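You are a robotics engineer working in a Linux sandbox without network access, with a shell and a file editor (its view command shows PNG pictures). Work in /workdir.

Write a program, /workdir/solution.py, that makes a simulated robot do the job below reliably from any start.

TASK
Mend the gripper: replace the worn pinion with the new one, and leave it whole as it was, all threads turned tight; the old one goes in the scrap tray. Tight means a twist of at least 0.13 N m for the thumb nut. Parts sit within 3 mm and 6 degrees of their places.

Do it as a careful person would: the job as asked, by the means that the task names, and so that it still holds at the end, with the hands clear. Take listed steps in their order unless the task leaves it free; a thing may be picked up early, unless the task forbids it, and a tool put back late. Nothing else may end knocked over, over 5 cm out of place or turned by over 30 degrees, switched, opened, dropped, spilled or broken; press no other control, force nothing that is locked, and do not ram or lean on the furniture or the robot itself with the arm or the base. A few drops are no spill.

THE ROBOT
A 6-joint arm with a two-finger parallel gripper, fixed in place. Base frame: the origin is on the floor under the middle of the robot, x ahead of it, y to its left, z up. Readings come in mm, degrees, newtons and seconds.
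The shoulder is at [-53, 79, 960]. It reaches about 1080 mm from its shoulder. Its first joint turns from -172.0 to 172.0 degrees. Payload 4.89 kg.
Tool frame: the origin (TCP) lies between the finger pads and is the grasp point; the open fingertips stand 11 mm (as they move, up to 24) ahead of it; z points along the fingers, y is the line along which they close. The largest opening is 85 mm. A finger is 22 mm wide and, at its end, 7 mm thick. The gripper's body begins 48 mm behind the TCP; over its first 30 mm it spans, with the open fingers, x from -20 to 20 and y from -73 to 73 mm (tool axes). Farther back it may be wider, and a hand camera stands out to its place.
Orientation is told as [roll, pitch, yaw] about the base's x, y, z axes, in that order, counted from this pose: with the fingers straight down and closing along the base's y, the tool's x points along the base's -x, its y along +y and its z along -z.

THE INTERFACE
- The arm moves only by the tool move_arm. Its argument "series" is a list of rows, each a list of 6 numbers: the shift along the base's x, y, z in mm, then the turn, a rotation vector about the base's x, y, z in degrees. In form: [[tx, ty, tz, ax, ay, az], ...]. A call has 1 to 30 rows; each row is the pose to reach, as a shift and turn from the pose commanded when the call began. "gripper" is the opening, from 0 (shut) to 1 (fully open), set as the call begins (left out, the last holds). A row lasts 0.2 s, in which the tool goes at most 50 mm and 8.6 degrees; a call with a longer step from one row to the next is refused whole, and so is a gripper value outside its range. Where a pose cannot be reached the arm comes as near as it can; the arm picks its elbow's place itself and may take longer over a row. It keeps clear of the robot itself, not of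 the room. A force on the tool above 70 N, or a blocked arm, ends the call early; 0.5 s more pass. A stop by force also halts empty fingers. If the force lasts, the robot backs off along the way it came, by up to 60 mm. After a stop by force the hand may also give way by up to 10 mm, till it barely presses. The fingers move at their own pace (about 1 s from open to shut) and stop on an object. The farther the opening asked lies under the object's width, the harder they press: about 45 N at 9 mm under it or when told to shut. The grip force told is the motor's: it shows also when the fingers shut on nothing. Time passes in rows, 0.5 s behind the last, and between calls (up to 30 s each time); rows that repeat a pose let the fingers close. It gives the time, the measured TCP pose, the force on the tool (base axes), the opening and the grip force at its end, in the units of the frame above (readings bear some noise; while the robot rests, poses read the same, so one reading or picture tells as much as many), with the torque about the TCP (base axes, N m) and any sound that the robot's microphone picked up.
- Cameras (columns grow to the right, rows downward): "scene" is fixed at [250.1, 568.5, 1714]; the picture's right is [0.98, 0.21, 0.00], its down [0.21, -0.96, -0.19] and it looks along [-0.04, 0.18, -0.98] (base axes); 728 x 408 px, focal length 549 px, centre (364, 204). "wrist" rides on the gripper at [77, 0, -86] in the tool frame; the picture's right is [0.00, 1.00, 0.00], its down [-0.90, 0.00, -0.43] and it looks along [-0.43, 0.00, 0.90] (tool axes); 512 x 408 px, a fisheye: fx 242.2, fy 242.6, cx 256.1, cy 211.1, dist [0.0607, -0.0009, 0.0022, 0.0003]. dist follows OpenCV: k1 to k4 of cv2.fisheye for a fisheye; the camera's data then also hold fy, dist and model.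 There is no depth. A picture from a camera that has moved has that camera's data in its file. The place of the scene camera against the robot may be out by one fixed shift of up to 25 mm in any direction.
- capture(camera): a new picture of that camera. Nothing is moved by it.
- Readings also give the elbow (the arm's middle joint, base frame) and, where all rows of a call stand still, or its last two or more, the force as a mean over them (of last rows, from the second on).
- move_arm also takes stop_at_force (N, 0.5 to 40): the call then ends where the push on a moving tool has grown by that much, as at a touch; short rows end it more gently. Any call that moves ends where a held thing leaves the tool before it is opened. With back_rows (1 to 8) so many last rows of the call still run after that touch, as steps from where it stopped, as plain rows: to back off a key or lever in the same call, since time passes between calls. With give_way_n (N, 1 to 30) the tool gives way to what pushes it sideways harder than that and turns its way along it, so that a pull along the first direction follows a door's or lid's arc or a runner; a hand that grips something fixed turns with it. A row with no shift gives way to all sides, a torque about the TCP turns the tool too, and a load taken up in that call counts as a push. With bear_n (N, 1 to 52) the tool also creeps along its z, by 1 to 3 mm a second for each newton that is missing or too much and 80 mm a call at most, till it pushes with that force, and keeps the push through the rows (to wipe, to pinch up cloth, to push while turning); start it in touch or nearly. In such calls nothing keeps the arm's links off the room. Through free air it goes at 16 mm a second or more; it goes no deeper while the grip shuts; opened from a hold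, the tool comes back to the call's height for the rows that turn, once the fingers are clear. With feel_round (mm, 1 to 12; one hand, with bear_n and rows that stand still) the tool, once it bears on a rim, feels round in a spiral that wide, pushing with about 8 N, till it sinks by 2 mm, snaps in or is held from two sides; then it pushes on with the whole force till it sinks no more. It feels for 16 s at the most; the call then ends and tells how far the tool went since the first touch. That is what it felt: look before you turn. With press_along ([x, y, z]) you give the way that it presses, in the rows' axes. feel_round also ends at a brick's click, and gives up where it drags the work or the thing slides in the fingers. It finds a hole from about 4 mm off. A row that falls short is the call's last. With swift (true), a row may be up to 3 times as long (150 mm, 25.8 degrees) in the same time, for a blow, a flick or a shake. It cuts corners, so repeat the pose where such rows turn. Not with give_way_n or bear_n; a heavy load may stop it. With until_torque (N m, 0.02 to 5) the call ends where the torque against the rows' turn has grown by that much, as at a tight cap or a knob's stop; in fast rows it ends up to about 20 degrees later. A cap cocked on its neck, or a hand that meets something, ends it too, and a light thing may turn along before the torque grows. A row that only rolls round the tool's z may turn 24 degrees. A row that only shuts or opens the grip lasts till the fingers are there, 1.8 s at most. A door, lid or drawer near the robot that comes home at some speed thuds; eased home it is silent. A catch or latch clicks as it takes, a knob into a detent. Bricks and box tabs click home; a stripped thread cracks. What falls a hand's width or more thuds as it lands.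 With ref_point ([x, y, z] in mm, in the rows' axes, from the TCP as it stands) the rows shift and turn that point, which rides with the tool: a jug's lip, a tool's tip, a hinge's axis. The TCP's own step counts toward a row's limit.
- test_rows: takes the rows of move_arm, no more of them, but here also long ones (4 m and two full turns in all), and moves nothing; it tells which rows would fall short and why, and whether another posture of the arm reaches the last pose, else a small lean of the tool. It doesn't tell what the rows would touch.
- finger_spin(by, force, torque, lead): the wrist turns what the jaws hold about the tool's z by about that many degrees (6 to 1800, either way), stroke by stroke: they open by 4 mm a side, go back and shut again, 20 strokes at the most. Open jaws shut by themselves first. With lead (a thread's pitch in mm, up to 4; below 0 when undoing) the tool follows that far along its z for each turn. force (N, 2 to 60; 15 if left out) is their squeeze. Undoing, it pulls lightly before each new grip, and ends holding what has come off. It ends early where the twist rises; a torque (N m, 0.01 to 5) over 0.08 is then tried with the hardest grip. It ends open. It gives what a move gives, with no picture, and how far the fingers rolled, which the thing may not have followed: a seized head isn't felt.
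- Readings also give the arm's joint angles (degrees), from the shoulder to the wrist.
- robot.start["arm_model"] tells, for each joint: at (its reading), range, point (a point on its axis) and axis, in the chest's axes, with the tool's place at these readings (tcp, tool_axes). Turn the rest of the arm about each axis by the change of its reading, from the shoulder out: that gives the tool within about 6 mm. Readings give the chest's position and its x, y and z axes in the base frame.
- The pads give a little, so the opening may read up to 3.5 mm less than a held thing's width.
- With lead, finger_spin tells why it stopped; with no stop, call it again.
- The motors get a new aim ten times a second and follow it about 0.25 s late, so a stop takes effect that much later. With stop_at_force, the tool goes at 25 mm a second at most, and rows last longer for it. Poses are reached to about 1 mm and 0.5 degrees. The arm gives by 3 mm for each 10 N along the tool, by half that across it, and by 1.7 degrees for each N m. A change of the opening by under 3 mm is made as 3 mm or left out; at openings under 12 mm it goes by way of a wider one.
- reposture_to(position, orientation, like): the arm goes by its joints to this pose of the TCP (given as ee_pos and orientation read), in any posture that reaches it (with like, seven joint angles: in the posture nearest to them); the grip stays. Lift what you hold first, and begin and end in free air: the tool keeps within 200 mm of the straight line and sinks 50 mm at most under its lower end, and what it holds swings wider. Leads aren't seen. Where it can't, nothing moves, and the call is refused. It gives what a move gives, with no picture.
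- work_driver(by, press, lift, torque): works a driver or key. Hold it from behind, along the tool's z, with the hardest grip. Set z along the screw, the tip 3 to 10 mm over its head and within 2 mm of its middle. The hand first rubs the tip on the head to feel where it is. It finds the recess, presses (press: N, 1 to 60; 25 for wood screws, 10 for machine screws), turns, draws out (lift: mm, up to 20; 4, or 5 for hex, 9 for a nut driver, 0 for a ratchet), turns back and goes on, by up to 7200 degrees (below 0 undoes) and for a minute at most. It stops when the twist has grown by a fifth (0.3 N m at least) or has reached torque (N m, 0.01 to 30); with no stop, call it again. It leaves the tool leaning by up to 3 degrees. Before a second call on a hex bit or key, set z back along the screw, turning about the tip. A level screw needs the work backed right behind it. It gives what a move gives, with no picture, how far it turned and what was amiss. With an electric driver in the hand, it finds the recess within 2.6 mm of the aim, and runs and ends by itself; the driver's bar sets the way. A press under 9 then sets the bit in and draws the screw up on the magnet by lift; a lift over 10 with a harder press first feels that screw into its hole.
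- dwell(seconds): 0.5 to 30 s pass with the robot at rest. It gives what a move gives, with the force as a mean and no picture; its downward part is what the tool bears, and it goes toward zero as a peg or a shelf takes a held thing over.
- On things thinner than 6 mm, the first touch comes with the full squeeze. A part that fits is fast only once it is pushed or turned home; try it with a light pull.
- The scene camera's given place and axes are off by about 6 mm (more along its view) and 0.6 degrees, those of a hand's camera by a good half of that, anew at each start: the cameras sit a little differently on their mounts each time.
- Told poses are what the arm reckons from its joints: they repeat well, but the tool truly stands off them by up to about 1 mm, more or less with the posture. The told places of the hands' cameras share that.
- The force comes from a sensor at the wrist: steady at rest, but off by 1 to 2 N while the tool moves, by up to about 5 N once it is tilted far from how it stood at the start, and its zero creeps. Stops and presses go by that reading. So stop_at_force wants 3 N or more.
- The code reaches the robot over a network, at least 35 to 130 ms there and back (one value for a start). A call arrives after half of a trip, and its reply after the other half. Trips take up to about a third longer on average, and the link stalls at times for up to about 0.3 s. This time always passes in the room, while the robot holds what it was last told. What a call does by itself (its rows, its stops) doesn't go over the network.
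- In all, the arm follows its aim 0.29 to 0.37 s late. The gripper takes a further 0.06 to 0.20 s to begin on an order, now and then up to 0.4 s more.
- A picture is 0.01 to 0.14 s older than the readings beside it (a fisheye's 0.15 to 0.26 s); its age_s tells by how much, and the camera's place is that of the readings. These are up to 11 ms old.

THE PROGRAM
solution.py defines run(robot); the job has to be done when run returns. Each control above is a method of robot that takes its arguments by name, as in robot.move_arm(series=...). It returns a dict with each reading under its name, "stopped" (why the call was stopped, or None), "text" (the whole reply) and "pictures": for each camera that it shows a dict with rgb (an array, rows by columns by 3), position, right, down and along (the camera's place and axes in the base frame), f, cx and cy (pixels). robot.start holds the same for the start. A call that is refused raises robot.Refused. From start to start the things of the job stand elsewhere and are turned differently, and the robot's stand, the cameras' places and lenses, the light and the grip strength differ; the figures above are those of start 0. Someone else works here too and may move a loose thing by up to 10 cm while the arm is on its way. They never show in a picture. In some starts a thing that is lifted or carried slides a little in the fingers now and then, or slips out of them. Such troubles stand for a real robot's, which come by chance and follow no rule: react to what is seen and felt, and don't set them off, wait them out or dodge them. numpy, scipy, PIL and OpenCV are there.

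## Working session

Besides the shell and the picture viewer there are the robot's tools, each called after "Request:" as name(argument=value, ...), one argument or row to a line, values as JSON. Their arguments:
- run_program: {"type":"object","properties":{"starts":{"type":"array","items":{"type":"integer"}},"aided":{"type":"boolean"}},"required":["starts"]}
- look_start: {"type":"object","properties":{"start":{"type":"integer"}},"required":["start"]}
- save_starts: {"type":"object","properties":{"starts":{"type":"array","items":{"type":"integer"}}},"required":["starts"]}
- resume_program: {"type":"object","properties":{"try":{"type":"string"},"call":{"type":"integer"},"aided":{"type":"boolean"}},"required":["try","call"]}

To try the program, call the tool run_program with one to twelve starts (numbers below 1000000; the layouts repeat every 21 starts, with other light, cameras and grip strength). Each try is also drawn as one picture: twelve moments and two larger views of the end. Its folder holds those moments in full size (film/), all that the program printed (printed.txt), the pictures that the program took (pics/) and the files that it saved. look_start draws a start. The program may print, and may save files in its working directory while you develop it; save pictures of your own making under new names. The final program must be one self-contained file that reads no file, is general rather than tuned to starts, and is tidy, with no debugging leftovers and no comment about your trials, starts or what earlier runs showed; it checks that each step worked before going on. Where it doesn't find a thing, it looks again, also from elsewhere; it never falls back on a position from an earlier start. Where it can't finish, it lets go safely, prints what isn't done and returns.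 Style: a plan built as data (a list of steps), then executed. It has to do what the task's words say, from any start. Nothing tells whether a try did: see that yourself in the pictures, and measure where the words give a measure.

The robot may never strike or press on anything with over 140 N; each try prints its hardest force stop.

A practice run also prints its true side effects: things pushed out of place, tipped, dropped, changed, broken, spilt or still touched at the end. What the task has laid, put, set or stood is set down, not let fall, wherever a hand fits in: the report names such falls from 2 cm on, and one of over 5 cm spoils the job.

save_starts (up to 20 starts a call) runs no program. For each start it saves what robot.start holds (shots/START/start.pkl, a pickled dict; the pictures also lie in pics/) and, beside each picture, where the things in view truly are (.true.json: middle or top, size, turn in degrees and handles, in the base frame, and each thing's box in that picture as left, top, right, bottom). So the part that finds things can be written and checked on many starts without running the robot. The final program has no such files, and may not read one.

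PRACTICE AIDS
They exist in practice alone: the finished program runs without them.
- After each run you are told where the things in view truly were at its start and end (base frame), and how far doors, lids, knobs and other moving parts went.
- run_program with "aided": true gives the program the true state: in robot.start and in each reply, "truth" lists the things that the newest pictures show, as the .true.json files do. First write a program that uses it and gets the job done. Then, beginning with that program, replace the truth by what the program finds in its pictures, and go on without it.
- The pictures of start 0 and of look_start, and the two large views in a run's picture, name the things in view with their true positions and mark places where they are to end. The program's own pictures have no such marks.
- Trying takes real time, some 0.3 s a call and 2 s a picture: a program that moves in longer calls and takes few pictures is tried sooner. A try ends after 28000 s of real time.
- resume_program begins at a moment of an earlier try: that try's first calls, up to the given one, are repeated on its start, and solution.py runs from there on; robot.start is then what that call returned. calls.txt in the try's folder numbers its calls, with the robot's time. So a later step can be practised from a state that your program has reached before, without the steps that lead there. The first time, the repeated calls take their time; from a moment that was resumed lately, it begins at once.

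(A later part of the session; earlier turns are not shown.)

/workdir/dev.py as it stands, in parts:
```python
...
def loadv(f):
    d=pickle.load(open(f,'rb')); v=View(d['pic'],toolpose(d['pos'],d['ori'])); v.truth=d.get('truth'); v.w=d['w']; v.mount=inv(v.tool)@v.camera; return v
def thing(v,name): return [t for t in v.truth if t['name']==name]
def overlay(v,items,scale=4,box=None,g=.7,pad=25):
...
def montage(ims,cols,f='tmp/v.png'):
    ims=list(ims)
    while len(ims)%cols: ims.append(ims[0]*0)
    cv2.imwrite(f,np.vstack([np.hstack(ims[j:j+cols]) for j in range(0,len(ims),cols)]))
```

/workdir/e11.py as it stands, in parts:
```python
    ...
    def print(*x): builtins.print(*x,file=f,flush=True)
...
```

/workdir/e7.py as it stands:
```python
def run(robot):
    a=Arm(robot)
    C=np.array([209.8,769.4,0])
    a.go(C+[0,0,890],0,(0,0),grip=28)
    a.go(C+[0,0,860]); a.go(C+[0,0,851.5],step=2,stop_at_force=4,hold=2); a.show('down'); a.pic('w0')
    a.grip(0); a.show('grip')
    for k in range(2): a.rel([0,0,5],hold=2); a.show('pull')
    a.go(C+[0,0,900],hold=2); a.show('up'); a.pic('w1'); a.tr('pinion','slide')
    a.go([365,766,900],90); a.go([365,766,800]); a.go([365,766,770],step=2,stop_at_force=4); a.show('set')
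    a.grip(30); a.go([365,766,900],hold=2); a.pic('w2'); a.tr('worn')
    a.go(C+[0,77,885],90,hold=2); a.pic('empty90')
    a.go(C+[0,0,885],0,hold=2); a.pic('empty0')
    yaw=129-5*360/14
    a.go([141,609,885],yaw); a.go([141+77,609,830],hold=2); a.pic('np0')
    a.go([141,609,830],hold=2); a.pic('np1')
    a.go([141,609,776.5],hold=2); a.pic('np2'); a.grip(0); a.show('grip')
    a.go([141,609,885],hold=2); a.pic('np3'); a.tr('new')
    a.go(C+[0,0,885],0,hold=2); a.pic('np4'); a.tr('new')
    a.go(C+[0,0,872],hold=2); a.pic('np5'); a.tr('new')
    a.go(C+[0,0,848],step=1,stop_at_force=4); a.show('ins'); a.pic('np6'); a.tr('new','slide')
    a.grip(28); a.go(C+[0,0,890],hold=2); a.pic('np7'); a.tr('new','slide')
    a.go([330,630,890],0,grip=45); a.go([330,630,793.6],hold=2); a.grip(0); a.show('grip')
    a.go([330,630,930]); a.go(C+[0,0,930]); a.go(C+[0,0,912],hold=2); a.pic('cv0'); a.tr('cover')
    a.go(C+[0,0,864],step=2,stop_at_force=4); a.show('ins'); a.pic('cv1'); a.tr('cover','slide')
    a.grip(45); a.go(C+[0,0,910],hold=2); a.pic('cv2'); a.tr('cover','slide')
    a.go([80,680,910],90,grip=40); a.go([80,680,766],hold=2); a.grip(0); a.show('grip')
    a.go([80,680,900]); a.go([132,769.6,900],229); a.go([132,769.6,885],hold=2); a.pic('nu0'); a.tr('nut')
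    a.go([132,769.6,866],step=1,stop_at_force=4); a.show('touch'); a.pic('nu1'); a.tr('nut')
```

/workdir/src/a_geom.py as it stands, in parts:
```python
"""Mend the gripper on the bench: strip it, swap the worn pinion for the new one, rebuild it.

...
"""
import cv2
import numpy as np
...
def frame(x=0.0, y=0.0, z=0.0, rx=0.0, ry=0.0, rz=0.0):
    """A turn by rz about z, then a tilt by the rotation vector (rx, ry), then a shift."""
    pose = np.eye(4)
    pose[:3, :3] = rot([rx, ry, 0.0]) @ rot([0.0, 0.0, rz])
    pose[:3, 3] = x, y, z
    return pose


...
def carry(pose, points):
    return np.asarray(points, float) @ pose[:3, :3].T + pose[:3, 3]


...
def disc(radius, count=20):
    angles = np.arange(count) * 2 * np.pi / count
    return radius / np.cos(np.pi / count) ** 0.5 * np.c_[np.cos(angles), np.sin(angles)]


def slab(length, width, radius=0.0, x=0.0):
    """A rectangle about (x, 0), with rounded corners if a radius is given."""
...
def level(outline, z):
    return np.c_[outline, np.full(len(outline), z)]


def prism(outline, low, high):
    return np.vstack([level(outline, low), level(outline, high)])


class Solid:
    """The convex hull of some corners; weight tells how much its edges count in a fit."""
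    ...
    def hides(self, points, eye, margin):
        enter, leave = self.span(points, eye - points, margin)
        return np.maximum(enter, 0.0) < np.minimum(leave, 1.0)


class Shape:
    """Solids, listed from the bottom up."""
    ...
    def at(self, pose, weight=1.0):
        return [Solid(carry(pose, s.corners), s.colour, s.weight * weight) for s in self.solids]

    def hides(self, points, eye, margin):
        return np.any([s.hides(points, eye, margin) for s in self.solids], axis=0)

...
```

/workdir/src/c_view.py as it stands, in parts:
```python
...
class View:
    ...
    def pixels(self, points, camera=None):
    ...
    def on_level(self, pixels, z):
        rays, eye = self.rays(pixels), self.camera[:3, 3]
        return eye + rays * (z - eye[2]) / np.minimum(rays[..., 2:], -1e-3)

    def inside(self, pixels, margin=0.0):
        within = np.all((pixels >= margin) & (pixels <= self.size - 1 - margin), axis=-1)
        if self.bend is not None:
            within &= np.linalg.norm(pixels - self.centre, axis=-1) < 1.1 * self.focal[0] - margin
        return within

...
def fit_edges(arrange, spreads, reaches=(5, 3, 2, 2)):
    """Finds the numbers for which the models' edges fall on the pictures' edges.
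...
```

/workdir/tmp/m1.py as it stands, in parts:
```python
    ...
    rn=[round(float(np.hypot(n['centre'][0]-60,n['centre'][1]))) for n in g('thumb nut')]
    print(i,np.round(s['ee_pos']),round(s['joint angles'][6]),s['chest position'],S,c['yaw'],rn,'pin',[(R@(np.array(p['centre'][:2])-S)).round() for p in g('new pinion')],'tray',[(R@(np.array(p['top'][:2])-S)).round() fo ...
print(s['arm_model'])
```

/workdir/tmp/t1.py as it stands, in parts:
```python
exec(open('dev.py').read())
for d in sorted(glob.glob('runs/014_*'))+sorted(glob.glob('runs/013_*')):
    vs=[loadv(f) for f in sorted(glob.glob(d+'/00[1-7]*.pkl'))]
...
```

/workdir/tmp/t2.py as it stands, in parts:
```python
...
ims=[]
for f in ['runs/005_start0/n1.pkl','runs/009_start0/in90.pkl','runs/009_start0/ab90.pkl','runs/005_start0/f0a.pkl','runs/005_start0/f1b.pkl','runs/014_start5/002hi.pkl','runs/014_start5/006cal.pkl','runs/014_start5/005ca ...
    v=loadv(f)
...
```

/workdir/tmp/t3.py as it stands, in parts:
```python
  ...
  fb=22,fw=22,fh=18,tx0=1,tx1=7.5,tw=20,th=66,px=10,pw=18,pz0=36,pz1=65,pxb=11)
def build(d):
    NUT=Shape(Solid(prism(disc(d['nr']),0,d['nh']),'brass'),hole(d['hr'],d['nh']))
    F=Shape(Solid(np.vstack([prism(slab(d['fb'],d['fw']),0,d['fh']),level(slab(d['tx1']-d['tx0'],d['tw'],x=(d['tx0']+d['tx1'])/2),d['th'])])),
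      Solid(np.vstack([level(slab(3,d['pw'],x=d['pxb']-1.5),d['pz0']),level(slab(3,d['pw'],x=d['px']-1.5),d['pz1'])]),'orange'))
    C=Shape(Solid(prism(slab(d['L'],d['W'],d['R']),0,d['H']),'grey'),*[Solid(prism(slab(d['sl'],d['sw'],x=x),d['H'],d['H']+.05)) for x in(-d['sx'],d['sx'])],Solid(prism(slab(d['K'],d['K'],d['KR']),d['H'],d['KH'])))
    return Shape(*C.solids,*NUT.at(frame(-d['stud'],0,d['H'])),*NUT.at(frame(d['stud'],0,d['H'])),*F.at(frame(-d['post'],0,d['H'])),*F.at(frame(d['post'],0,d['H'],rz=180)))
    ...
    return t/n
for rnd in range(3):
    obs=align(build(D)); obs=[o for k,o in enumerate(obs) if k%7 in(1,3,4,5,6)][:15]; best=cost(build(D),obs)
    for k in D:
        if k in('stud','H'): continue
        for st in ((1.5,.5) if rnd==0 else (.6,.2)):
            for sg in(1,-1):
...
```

View /workdir/tmp/v.png

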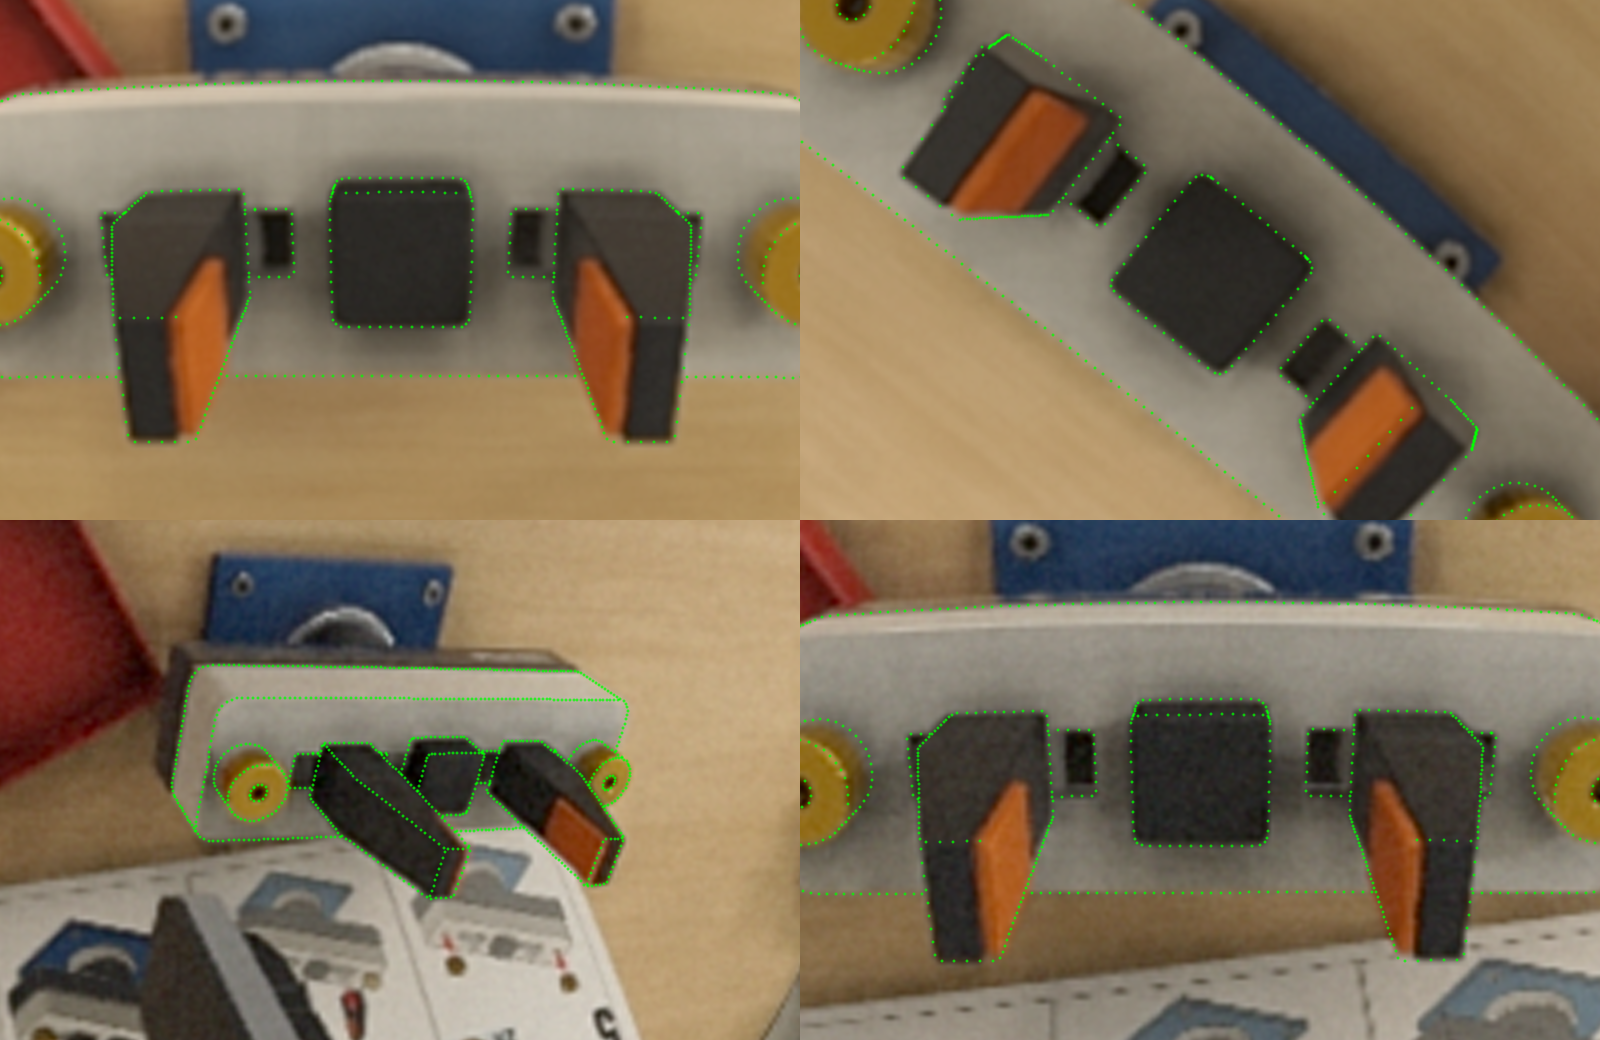

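```bash
cd /workdir && python3 - <<'E'
s=open('tmp/t3.py').read()
a=s.index("D=dict("); b=s.index("def build")
s=s[:a]+"""D=dict(L=184,W=56,R=7.5,H=28,sl=38,sw=13.6,sx=40,K=25.7,KR=2.5,KH=40.7,nr=10.9,nh=15,hr=3.1,stud=78,post=40,
  fb=19,fw=22,fh=25,tx0=2.7,tw=18,th=66,px=12,pw=17.5,pz0=37,pz1=65,pxb=12)
"""+s[b:]
s=s.replace("def build(d):","def build(d):\n    d=dict(d,tx1=d['fb']/2)").replace("if k in('stud','H'): continue","if k not in 'post fb fw fh tx0 tw th px pw pz0 pz1 pxb'.split(): continue").replace("((1.5,.5) if rnd==0 else (.6,.2))","(.5,.2)").replace("range(3):\n    obs","range(2):\n    obs")
open('tmp/t3.py','w').write(s)
E
python3 tmp/t3.py | tail -6
```

```text
0.5018245436183575 {'L': 184, 'W': 56, 'R': 7.5, 'H': 28, 'sl': 38, 'sw': 13.6, 'sx': 40, 'K': 25.7, 'KR': 2.5, 'KH': 40.7, 'nr': 10.9, 'nh': 15, 'hr': 3.1, 'stud': 78, 'post': 39.8, 'fb': 19.9, 'fw': 21.5, 'fh': 25, 'tx0': 2.5, 'tw': 18, 'th': 65.8, 'px': 12.0, 'pw': 16.8, 'pz0': 38.5, 'pz1': 65.2, 'pxb': 12}
[ 0.4  -1.    0.    0.16 -0.15 -0.12  0.95 -0.45  0.24 -0.13 -0.11 -0.05] 0.869
[ 4.4   0.62  0.   -0.11  0.13  0.12  0.75 -0.71 -2.75 -0.14  0.02  0.01] 0.892
[ 1.98 -1.03  0.   -0.75  0.35 -0.13 -0.92 -0.83 -0.24 -0.2   0.03  0.01] 0.882
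[-0.86  2.3   0.   -0.19  0.14  0.18 -0.37 -0.91  0.79 -0.15 -0.02 -0.  ] 0.878
[ 2.34  2.77  0.    0.13  0.32 -0.17  0.4   0.5  -8.37 -0.07  0.02 -0.05] 0.889
```

View /workdir/tmp/v.png

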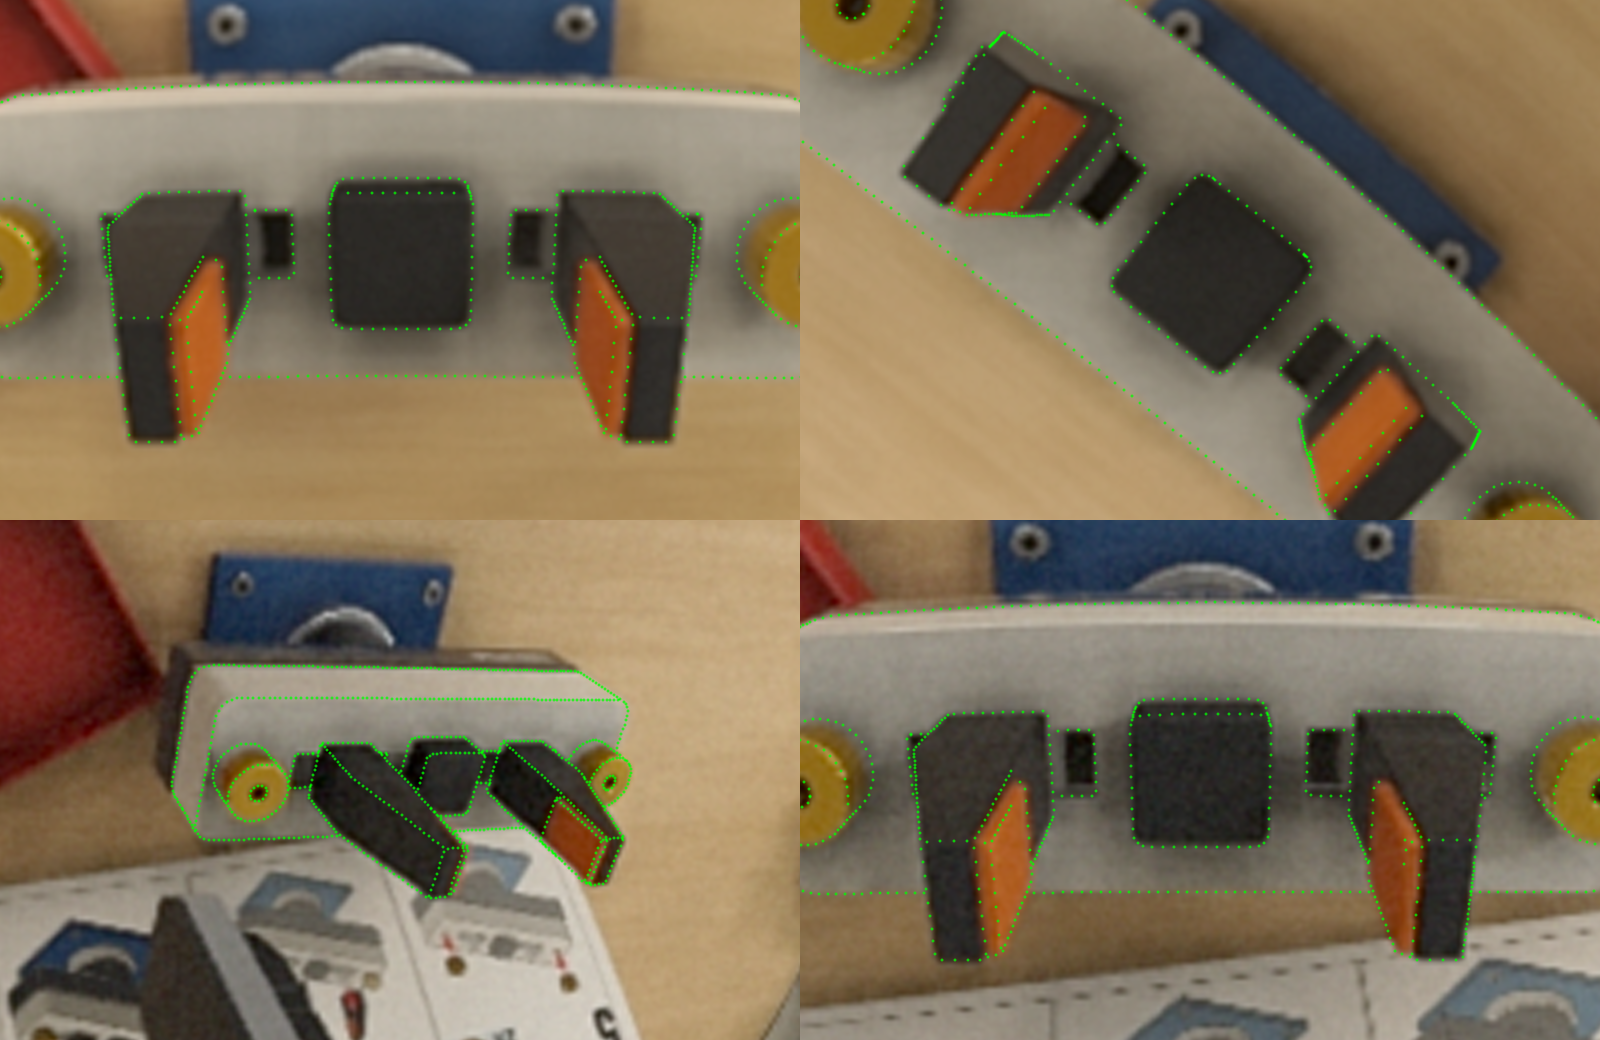

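```bash
cd /workdir && cat > src/b_models.py <<'E'


# ---------------------------------------------------------------- the parts
# Each has its origin in the middle of its underside. The stand's origin is the gearbox floor.

STAND_HEIGHT = 75.0
COVER_TOP = 28.0
KNOB_TOP = 41.0
STUD_X = 78.0
POST_X = 40.0
TOOTH_PITCH = 360 / 14
TRAY_FLOOR = 4.0


def mark(outline, z, weight=1.0):
    return Solid(prism(outline, z, z + 0.05), "dark", weight)


def pinion_shape(colour):
    tooth = prism([(11, -2.0), (14, -1.5), (15.8, -0.6), (15.8, 0.6), (14, 1.5), (11, 2.0)], 0, 8)
    teeth = [Solid(carry(frame(rz=90 + k * TOOTH_PITCH), tooth), colour, 0.4) for k in range(14)]
    return Shape(Solid(prism(disc(11.5, 14), 0, 8), colour, 0), *teeth,
                 Solid(prism(disc(8), 8, 23), colour), mark(disc(3.1, 12), 23, 2))


NUT = Shape(Solid(prism(disc(10.9), 0, 15), "brass"), mark(disc(3.1, 12), 15, 2))
NEW_PINION = pinion_shape("grey")
WORN_PINION = pinion_shape("brown")
FINGER = Shape(Solid([*prism(slab(20, 21.7), 0, 25), *level(slab(7.5, 18, x=6.25), 66)]),
               Solid(prism(slab(2, 17, x=11), 38.3, 65.2), "orange"))
COVER = Shape(Solid(prism(slab(184, 56, 7.5), 0, COVER_TOP), "grey"),
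              *[mark(slab(38, 13.6, x=x), COVER_TOP) for x in (-POST_X, POST_X)],
              *[mark(disc(3.5, 12) + (x, 0), COVER_TOP) for x in (-STUD_X, STUD_X)],
              Solid(prism(slab(25.7, 25.7, 2.5), COVER_TOP, KNOB_TOP - 0.3)))
STAND = Shape(Solid(prism(slab(120, 100), -STAND_HEIGHT, -69), "blue"),
              Solid(prism(disc(32, 12), -69, -40)),
              Solid(prism(slab(184, 56), -40, 0)))
WHOLE = Shape(*STAND.at(frame(), 1), *COVER.solids,
              *NUT.at(frame(-STUD_X, 0, COVER_TOP)), *NUT.at(frame(STUD_X, 0, COVER_TOP)),
              *FINGER.at(frame(-POST_X, 0, COVER_TOP), 0.3),
              *FINGER.at(frame(POST_X, 0, COVER_TOP, rz=180), 0.3))
TRAY = Shape(Solid(prism(slab(120, 100, 6), 0, TRAY_FLOOR), "red", 0),
             *[Solid(prism(slab(4, 100, x=x), 0, 25), "red") for x in (-58, 58)],
             *[Solid(prism(slab(120, 4) + (0, y), 0, 25), "red") for y in (-48, 48)])


def tip_reach(opening):
    """How far the fingertips stand ahead of the TCP."""
    return np.sqrt(57.15 ** 2 - (opening / 2 - 5) ** 2) - 33.0


@lru_cache(maxsize=None)
def hand_shape(opening):
    """The gripper with its camera, in the tool frame."""
    tip, gap = tip_reach(opening), opening / 2

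    def link(half_width, side, *outline):
        return Solid([(x, side * y, z) for x in (-half_width, half_width) for y, z in outline])

    links = [piece for side in (-1, 1) for piece in (
        link(11, side, (gap, tip), (gap + 7, tip), (gap + 13, tip - 38), (gap, tip - 38)),
        link(14, side, (gap + 2, tip - 38), (gap + 16, tip - 35), (gap + 33, tip - 52),
             (gap + 33, tip - 64), (gap + 2, tip - 58)),
        link(20, side, (gap + 2, tip - 46), (gap + 15, tip - 46), (73, -62), (73, -90), (5, -90)))]
    return Shape(*links, Solid(prism(disc(40, 12), -160, -62)),
                 Solid(prism(slab(60, 50, x=80), -130, -70)))
E
sed -i 's/^import cv2$/from functools import lru_cache\n\nimport cv2/' src/a_geom.py
cat >> dev.py <<'E'
def calib(d,pat='/00[1-7]*.pkl'):
    vs=[loadv(f) for f in sorted(glob.glob(d+pat))]
    c=thing(vs[3],'gear cover')[0]; S=frame(*c['centre'][:2],815,rz=c['yaw']); M=vs[0].mount
    def arr(x): return [(v,v.tool@frame(*x[:3])@M@frame(0,0,0,*x[3:6]),WHOLE,S@frame(*x[6:]),[]) for v in vs]
    x,q=fit_edges(arr,[3,3,5,.5,.5,.5,5,5,0,0,0,2],(8,6,4,3,2,2))
    return frame(*x[:3])@M@frame(0,0,0,*x[3:6]),S@frame(*x[6:])
def tpose(t,h=None):
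    c=np.array(t['centre'],float); return frame(c[0],c[1],t['foot_top_z'][0],rz=t['yaw'])
E
cat > tmp/t4.py <<'E'
exec(open('dev.py').read())
M,S=calib('runs/013_start0')
def L(f):
    v=loadv(f); v.camera=v.tool@M; return v
ims=[]
v=L('runs/013_start0/001hi.pkl'); t=thing(v,'scrap tray')[0]; print(t)
H=lambda v:(Shape(*hand_shape(round(v.w)).solids[:-1]),v.tool)
ims.append(overlay(v,[(STAND,S),(TRAY,frame(*t['top'][:2],740,rz=t['yaw']))],4,(256,204)))
v=L('runs/009_start0/p1.pkl');ims.append(overlay(v,[(STAND,S)],4,(256,204)))
for f in ['runs/013_start0/001hi.pkl','runs/009_start0/c1.pkl','runs/009_start0/nl.pkl','runs/010_start0/w1.pkl']:
    v=L(f); ims.append(overlay(v,[H(v)],2,g=.5))
ims=[cv2.resize(i,None,fx=.66,fy=.66,interpolation=cv2.INTER_AREA) for i in ims]
montage(ims,3)
E
python3 tmp/t4.py
```

```text
{'name': 'scrap tray', 'top': [353.0, 766.0, 744.0], 'size': [108.0, 88.0], 'yaw': 94.0}
```

View /workdir/tmp/v.png

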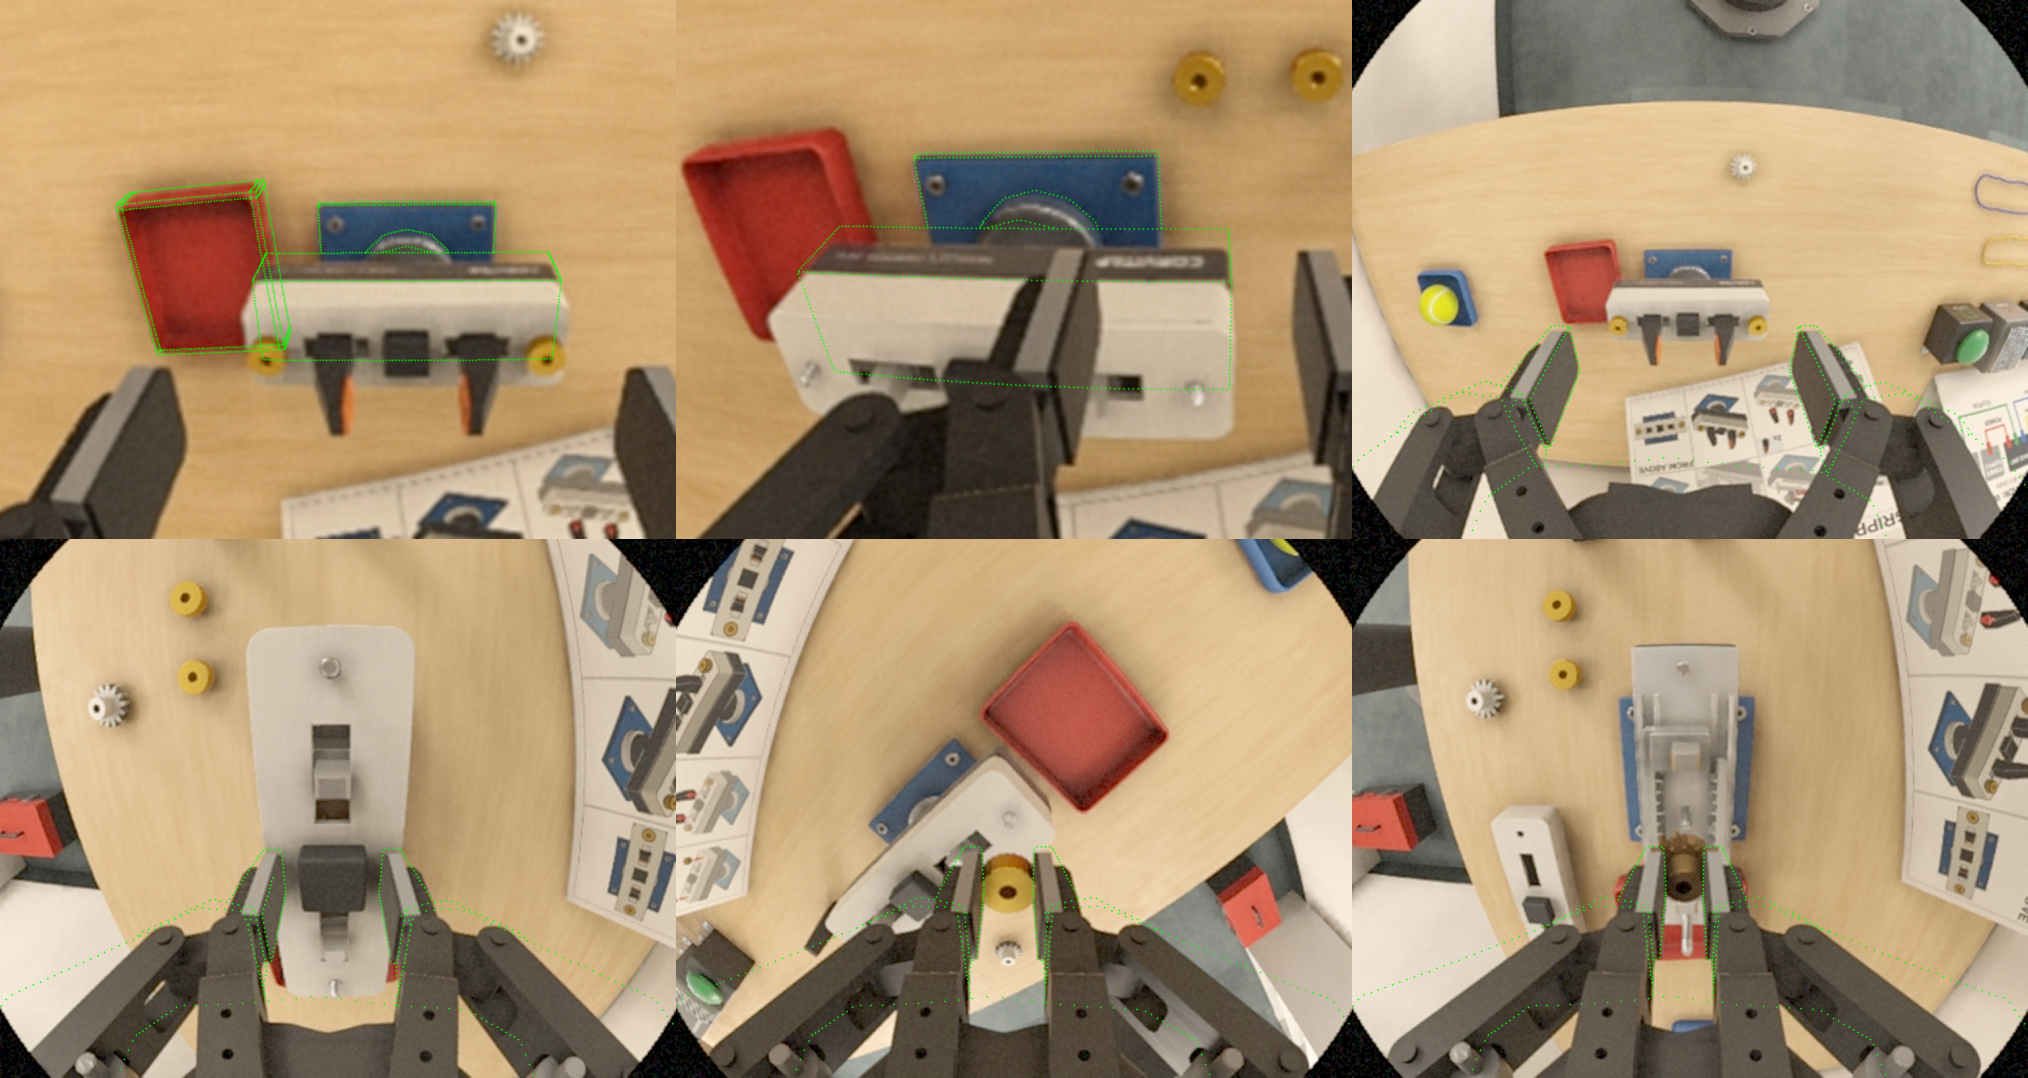

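```bash
cd /workdir && sed -i 's/Solid(prism(disc(32, 12), -69, -40)),/Solid(prism(disc(28, 12), -69, -22)),/; s/Solid(prism(slab(184, 56), -40, 0)))/Solid(prism(slab(184, 56), -22, 0)))/' src/b_models.py && cat > tmp/t5.py <<'E'
exec(open('dev.py').read())
import matplotlib; matplotlib.use('Agg')
E
python3 -c "import matplotlib" 2>&1; cat > tmp/t5.py <<'E'
exec(open('dev.py').read())
def paint(v,items):
    lab=np.zeros(v.rgb.shape[:2],np.uint8)
    for shape,pose in items:
        eye=carry(inv(pose),v.camera[:3,3])
        for i,s in enumerate(shape.solids):
            if any(o.hides(s.corners.mean(0)[None],eye,-.01)[0] for o in shape.solids[:i]): continue
            px=v.pixels(carry(pose,s.corners)); cv2.fillConvexPoly(lab,cv2.convexHull(np.round(px*8).astype(np.int32)),COL.index(s.colour),8,3)
    return lab
COL=['table','dark','grey','brass','orange','blue','red','brown']
acc={c:[] for c in COL}
def feats(v):
    l=np.log(cv2.GaussianBlur(v.rgb,(0,0),.7)+6); return np.stack([l.mean(2),l[...,0]-l[...,1],l[...,1]-l[...,2]],-1)
for d in sorted(glob.glob('runs/014_*'))+sorted(glob.glob('runs/013_start[1238]'))+['runs/013_start0']:
    M,S=calib(d)
    fs=sorted(glob.glob(d+'/00[1-7]*.pkl'))+sorted(glob.glob(d+'/*pre.pkl'))[:3]
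    if d.endswith('t0'): fs=['runs/009_start0/ab90.pkl','runs/009_start0/in0.pkl','runs/010_start0/w2.pkl']
    row={c:[] for c in COL}
    for f in fs:
        v=loadv(f); v.camera=v.tool@M
        it=[(TRAY,frame(*t['top'][:2],740,rz=t['yaw'])) for t in thing(v,'scrap tray') if 'top' in t]+[(NEW_PINION,tpose(t)) for t in thing(v,'new pinion')]
        it+=[(WORN_PINION,tpose(t)) for t in thing(v,'worn pinion')] if d.endswith('t0') else [(WHOLE,S)] if '014' in d or 'pre' not in f else []
        lab=paint(v,it); F=feats(v)
        g=np.stack(np.meshgrid(np.arange(512),np.arange(408)),-1); P=carry(inv(S),v.on_level(g,740))
        ok=v.inside(g,3)&(g[...,1]<230)
        tb=ok&(cv2.dilate(lab,np.ones((5,5)))==0)&(abs(P[...,0]+50)<300)&(P[...,1]<40)&(P[...,1]>-200)
        if tb.sum()<2000: continue
        F-=np.median(F[tb],0)
        row['table'].append(F[tb][::20])
        for k,c in enumerate(COL):
            if k: row[c].append(F[ok&(cv2.erode((lab==k).astype(np.uint8),np.ones((3,3)))>0)])
        med=np.median(v.rgb[tb],0)
    s=d[9:]+' '+str(med.astype(int))
    for c in COL:
        a=np.vstack(row[c])
        if len(a)>10: acc[c].append(a[np.random.choice(len(a),2000)]); s+=f' {c[:4]}{np.median(a,0).round(2)}' if c in('grey','brass','dark','brown') else ''
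    print(s)
for c in COL: print(c,np.percentile(np.vstack(acc[c]),[1,5,50,95,99],axis=0).T.round(2).tolist())
cols=[(90,150,200),(60,60,60),(160,160,160),(0,200,230),(0,100,255),(200,60,0),(0,0,180),(0,140,0)]
im=np.full((700,1600,3),255,np.uint8)
for c,k in zip(COL,cols):
    for L,a,b in np.vstack(acc[c])[::2]:
        cv2.circle(im,(int(350+a*250),int(400-b*250)),0,k,-1); cv2.circle(im,(int(1400+L*250),int(400-b*250)),0,k,-1)
for t in np.arange(-2,2,.25):
    cv2.line(im,(0,int(400-t*250)),(1600,int(400-t*250)),(200,200,200) if t else (0,0,0),1)
    cv2.line(im,(int(350+t*250),0),(int(350+t*250),700),(200,200,200) if t else (0,0,0),1); cv2.line(im,(int(1400+t*250),0),(int(1400+t*250),700),(200,200,200) if t else (0,0,0),1)
cv2.imwrite('tmp/v.png',im)
E
python3 tmp/t5.py
```

```text
Traceback (most recent call last):
  File "<string>", line 1, in <module>
    import matplotlib
ModuleNotFoundError: No module named 'matplotlib'
start10 [167 125  69] dark[-1.46 -0.15 -0.33] grey[-0.07 -0.17 -0.31] bras[-0.79  0.15  0.95]
start11 [171 135  87] dark[-1.53 -0.15 -0.29] grey[-0.11 -0.16 -0.27] bras[-0.78  0.14  1.07]
start13 [161 121  70] dark[-1.51 -0.15 -0.33] grey[-0.09 -0.17 -0.31] bras[-0.77  0.15  1.02]
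start14 [173 135  86] dark[-1.56 -0.15 -0.33] grey[-0.07 -0.17 -0.31] bras[-0.83  0.16  1.  ]
start15 [196 169 114] dark[-1.41 -0.17 -0.29] grey[-0.01 -0.16 -0.27] bras[-0.72  0.11  1.01]
start16 [150 115  68] dark[-1.55 -0.15 -0.29] grey[-0.07 -0.17 -0.28] bras[-0.85  0.16  1.01]
start17 [164 119  67] dark[-1.49 -0.14 -0.34] grey[-0.04 -0.17 -0.32] bras[-0.78  0.15  1.  ]
start4 [126  93  50] dark[-1.52 -0.16 -0.38] grey[-0.1  -0.17 -0.33] bras[-0.93  0.18  0.97]
start5 [157 120  70] dark[-1.56 -0.15 -0.31] grey[-0.13 -0.17 -0.29] bras[-0.82  0.15  1.02]
start6 [169 125  71] dark[-1.5  -0.14 -0.32] grey[-0.05 -0.17 -0.31] bras[-0.82  0.15  1.04]
start7 [155 114  66] dark[-1.65 -0.14 -0.32] grey[-0.24 -0.16 -0.29] bras[-0.81  0.15  1.  ]
start9 [165 121  72] dark[-1.52 -0.13 -0.29] grey[-0.07 -0.17 -0.29] bras[-0.81  0.14  1.02]
start1 [157 106  56] dark[-1.4  -0.12 -0.35] grey[ 0.01 -0.17 -0.34] bras[-0.7   0.15  1.04]
start2 [169 131  79] dark[-1.48 -0.16 -0.34] grey[-0.07 -0.18 -0.31] bras[-0.75  0.13  1.03]
start3 [147 108  62] dark[-1.39 -0.16 -0.38] grey[-0.04 -0.17 -0.33] bras[-0.59  0.13  0.96]
start8 [179 140  85] dark[-1.53 -0.14 -0.31] grey[-0.13 -0.17 -0.28] bras[-0.79  0.14  1.  ]
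start0 [158 119  69] dark[-1.75  0.13 -0.02] grey[-0.19 -0.12 -0.2 ] brow[-1.17  0.19  0.22]
table [[-0.9, -0.24, -0.0, 0.13, 0.22], [-0.18, -0.03, -0.0, 0.03, 0.1], [-0.32, -0.08, 0.0, 0.06, 0.1]]
dark [[-2.32, -2.02, -1.5, -0.69, -0.24], [-0.26, -0.22, -0.14, 0.17, 0.44], [-0.52, -0.44, -0.32, -0.03, 0.37]]
grey [[-1.12, -0.79, -0.08, 0.28, 0.41], [-0.2, -0.19, -0.17, -0.09, 0.06], [-0.39, -0.36, -0.3, -0.18, 0.04]]
brass [[-1.25, -1.04, -0.78, -0.45, -0.28], [-0.09, -0.01, 0.14, 0.19, 0.22], [-0.18, 0.03, 1.01, 1.24, 1.34]]
orange [[-1.38, -1.28, -0.95, -0.59, -0.44], [0.41, 0.54, 0.67, 0.83, 0.87], [0.06, 0.27, 0.67, 0.98, 1.06]]
blue [[-1.74, -1.51, -1.06, -0.44, -0.22], [-0.87, -0.8, -0.58, -0.15, -0.09], [-1.03, -0.99, -0.84, -0.32, -0.24]]
red [[-2.18, -1.89, -1.14, -0.67, -0.29], [0.15, 0.66, 1.15, 1.34, 1.45], [-0.41, -0.35, -0.24, -0.04, 0.06]]
brown [[-2.11, -1.9, -1.18, -0.7, -0.6], [-0.09, 0.03, 0.19, 0.31, 0.75], [-0.25, -0.09, 0.22, 0.34, 0.4]]
```

View /workdir/tmp/v.png

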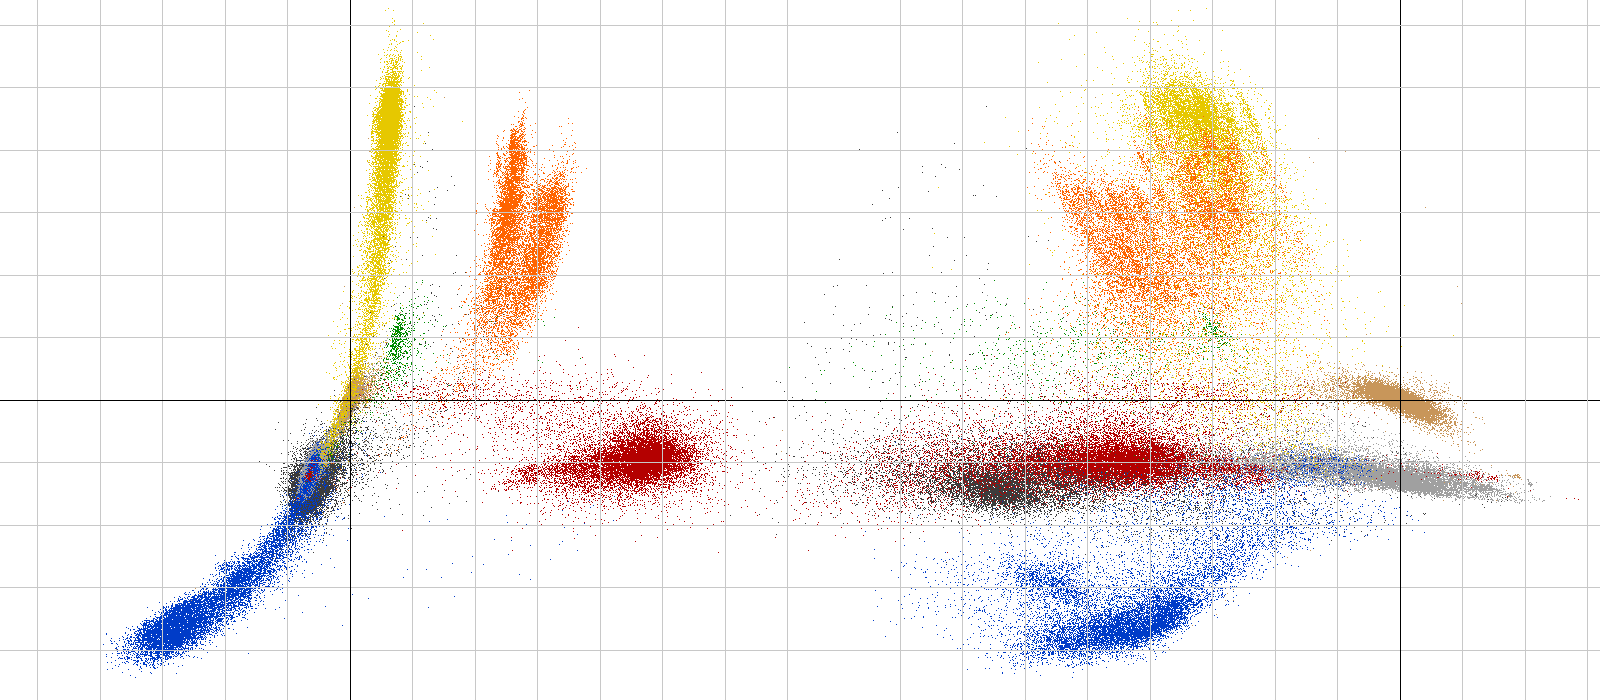

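```bash
cd /workdir && cut -c1-190 runs/011_start0/printed.txt | grep -v TRUTH | head -40; grep -A2 held runs/014_start5/log.txt | head -40 | cut -c1-120; tail -5 e11.py | cut -c1-200; head -12 e11.py | cut -c1-200
```

```text
grip t 453.6 [400.1, 647.0, 793.6, -0.1, -0.0, -0.5] F [0.42, -0.32, 0.81] M [0.05, -0.02, 0.01] w 25.9 gf 44.4 cmd [400.0, 647.0, 793.6, 0.0] 
ins t 463.6 [210.0, 770.0, 868.7, -0.1, -0.1, -0.5] F [1.2, -0.2, 0.4] M [0.07, 0.13, 0.04] w 25.9 gf 44.8 cmd [210.0, 770.0, 868.7, -0.1] stopped in row 24: the force on the tool changed by
grip t 478.5 [129.9, 681.7, 767.0, 45.1, -0.1, -0.3] F [1.47, -0.43, 0.43] M [0.05, 0.17, 0.01] w 21.1 gf 44.8 cmd [130.0, 682.0, 767.0, 45.0] 
touch t 489.4 [131.8, 769.8, 875.7, 234.9, 0.2, -0.8] F [0.9, 0.1, 0.7] M [0.03, 0.14, 0.03] w 20.3 gf 45.3 cmd [131.8, 769.8, 875.7, 234.9] stopped in row 11: the force on the tool changed 
press t 490.8 [131.8, 769.7, 875.7, 235.0, 0.2, -0.9] F [0.14, 3.2, 1.73] M [-0.02, 0.06, 0.05] w 20.3 gf 44.8 cmd [131.8, 769.8, 874.2, 234.9] 
turned t 496.1 [132.0, 770.2, 874.6, -88.9, -0.1, -0.6] F [-0.1, 3.6, 3.0] M [-0.05, 0.12, -0.01] w 20.3 gf 45.2 cmd [131.8, 769.8, 873.3, -89.0] 
turned t 508.1 [132.0, 769.0, 873.9, -88.7, -0.1, -0.6] F [-0.2, 0.5, 0.5] M [-0.1, 0.23, 0.03] w 20.3 gf 45.3 cmd [132.0, 769.6, 873.9, -89.0] 
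turned t 523.1 [132.0, 768.9, 873.3, -88.6, -0.1, -0.6] F [0.1, 0.1, 0.1] M [0.01, 0.05, 0.04] w 20.3 gf 44.6 cmd [132.0, 769.6, 873.0, -89.0] 
turned t 537.4 [131.9, 769.3, 871.9, -88.8, -0.1, -0.6] F [0.0, 1.0, 0.6] M [-0.13, 0.34, 0.04] w 20.3 gf 44.4 cmd [132.0, 769.6, 872.1, -89.0] 
turned t 551.7 [132.0, 769.0, 871.4, -88.8, -0.2, -0.6] F [0.1, 0.3, 1.0] M [-0.07, 0.24, 0.03] w 20.3 gf 44.6 cmd [132.0, 769.6, 871.2, -89.0] 
turned t 564.1 [132.0, 769.0, 870.7, -88.5, -0.4, -0.6] F [-0.4, 1.5, 0.5] M [-0.24, 0.24, 0.02] w 20.3 gf 44.5 cmd [132.0, 769.6, 870.3, -89.0] 
turned t 576.0 [132.9, 769.5, 869.8, -31.8, -0.2, -1.1] F [1.3, 0.8, 0.3] M [-0.02, 0.17, -0.07] w 20.3 gf 44.9 cmd [132.9, 769.5, 869.8, -31.8] stopped in row 20: the torque grew by the amo
 tw t 577.3 [132.9, 769.5, 869.8, -34.3, -0.2, -1.1] F [0.55, -0.01, 0.37] M [-0.03, 0.09, 0.09] w 20.3 gf 44.6 cmd [132.9, 769.5, 869.8, -34.8] 
 tw t 578.7 [132.8, 769.5, 869.8, -37.3, -0.3, -1.0] F [0.25, -0.5, 0.16] M [0.04, 0.01, 0.07] w 20.3 gf 44.8 cmd [132.9, 769.5, 869.8, -37.8] 
 tw t 580.0 [132.8, 769.5, 869.7, -40.2, -0.3, -1.0] F [-0.1, 0.09, 0.25] M [0.04, -0.06, 0.08] w 20.3 gf 45.2 cmd [132.9, 769.5, 869.8, -40.8] 
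 tw t 581.3 [132.7, 769.5, 869.7, -43.2, -0.5, -1.0] F [-0.01, 0.01, 0.39] M [0.0, 0.09, 0.11] w 20.3 gf 45.1 cmd [132.9, 769.5, 869.8, -43.8] 
 tw t 582.5 [132.8, 769.3, 869.7, -46.1, -0.2, -0.8] F [0.01, 0.22, 0.65] M [-0.03, 0.08, 0.14] w 20.3 gf 44.5 cmd [132.9, 769.5, 869.8, -46.8] 
 tw t 583.8 [132.7, 769.3, 869.7, -49.0, -0.3, -1.0] F [0.23, 0.46, 0.71] M [-0.19, 0.01, 0.23] w 20.3 gf 44.6 cmd [132.9, 769.5, 869.8, -49.8] 
 tw t 585.1 [132.7, 769.4, 869.7, -51.8, -0.4, -0.9] F [0.85, -0.07, 0.74] M [0.07, 0.14, 0.21] w 20.3 gf 44.8 cmd [132.9, 769.5, 869.8, -52.8] 
 tw t 586.5 [132.7, 769.2, 869.7, -55.0, -0.2, -0.8] F [0.3, 0.38, 0.4] M [-0.18, 0.03, 0.29] w 20.3 gf 45.0 cmd [132.9, 769.5, 869.8, -55.8] 
held 34.5 [-0.0, -0.0, -24.0, 88, 0, 16.0, 35.1]
held 59.6 [0.0, 0.0, -24.0, 88, 0, 16.0, 34.8]
held 85.3 [-0.0, -1.0, -23.0, 178, 0, 16.0, 34.7]
  EV 0 86.2 [-90.0, 760.4, 783.6] [-0.0, -0.0, -25.0, 166, 1, 15.7, 35.0] None None
held 111.3 [1.0, 0.0, -24.0, 165, 0, 15.1, 34.4]
held 135.1 [0.0, 0.0, -25.0, 165, 0, 15.1, 35.5]
held 160.7 [-0.0, -1.0, -24.0, -112, 0, 14.8, 34.8]
held 187.4 [-1.0, 0.0, -24.0, -113, 0, 14.8, 35.1]
held 211.2 [0.0, 0.0, -24.0, -113, 0, 14.8, 34.9]
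held 236.9 [0.0, 0.0, -25.0, -23, 0, 14.8, 34.9]
held 263.4 [-0.0, 0.0, -24.0, -23, 0, 14.8, 35.3]
held 287.3 [-0.0, 0.0, -25.0, -23, 0, 14.8, 34.6]
held 312.8 [0.0, 0.0, -24.0, 68, 0, 14.8, 34.7]
                print('  EV',j,a.last['clock'],a.last['ee_pos'],r,a.last['stopped'],a.last.get('heard')); r0=r or r0; pic('slid')
            if a.last['stopped'] or a.last['grip_width']<5:
                go([a.p[0],a.p[1],945],grip=50,hold=4); pic('drop'); print('  DROP',near(a,name,[0,0])); ok=False; break
        if ok:
            pic('carry'); go([to[0],to[1],765],stop_at_force=4,step=3); a.grip(30); go([to[0],to[1],945])
def near(a,name,p):
    c=[t for t in a.truth if t['name']==name and 'centre' in t]
    if not c: return None
    t=min(c,key=lambda t:np.linalg.norm(np.array(t['centre'])[:len(p)]-p)); return t
def j1(p):
    return np.degrees(np.arctan2(p[1],p[0]-60)-np.arcsin(134/np.hypot(p[0]-60,p[1])))
def lean(p):
    r=np.hypot(p[0]-60,p[1]); 
    for t in range(0,30):
        s,c=np.sin(np.radians(t)),np.cos(np.radians(t))
        if np.hypot(np.sqrt(r*r-134**2)-242*s-100*c,p[2]+242*c-100*s-960)<808: break
    a=np.radians(j1(p)); return (t*np.sin(a),-t*np.cos(a))
```

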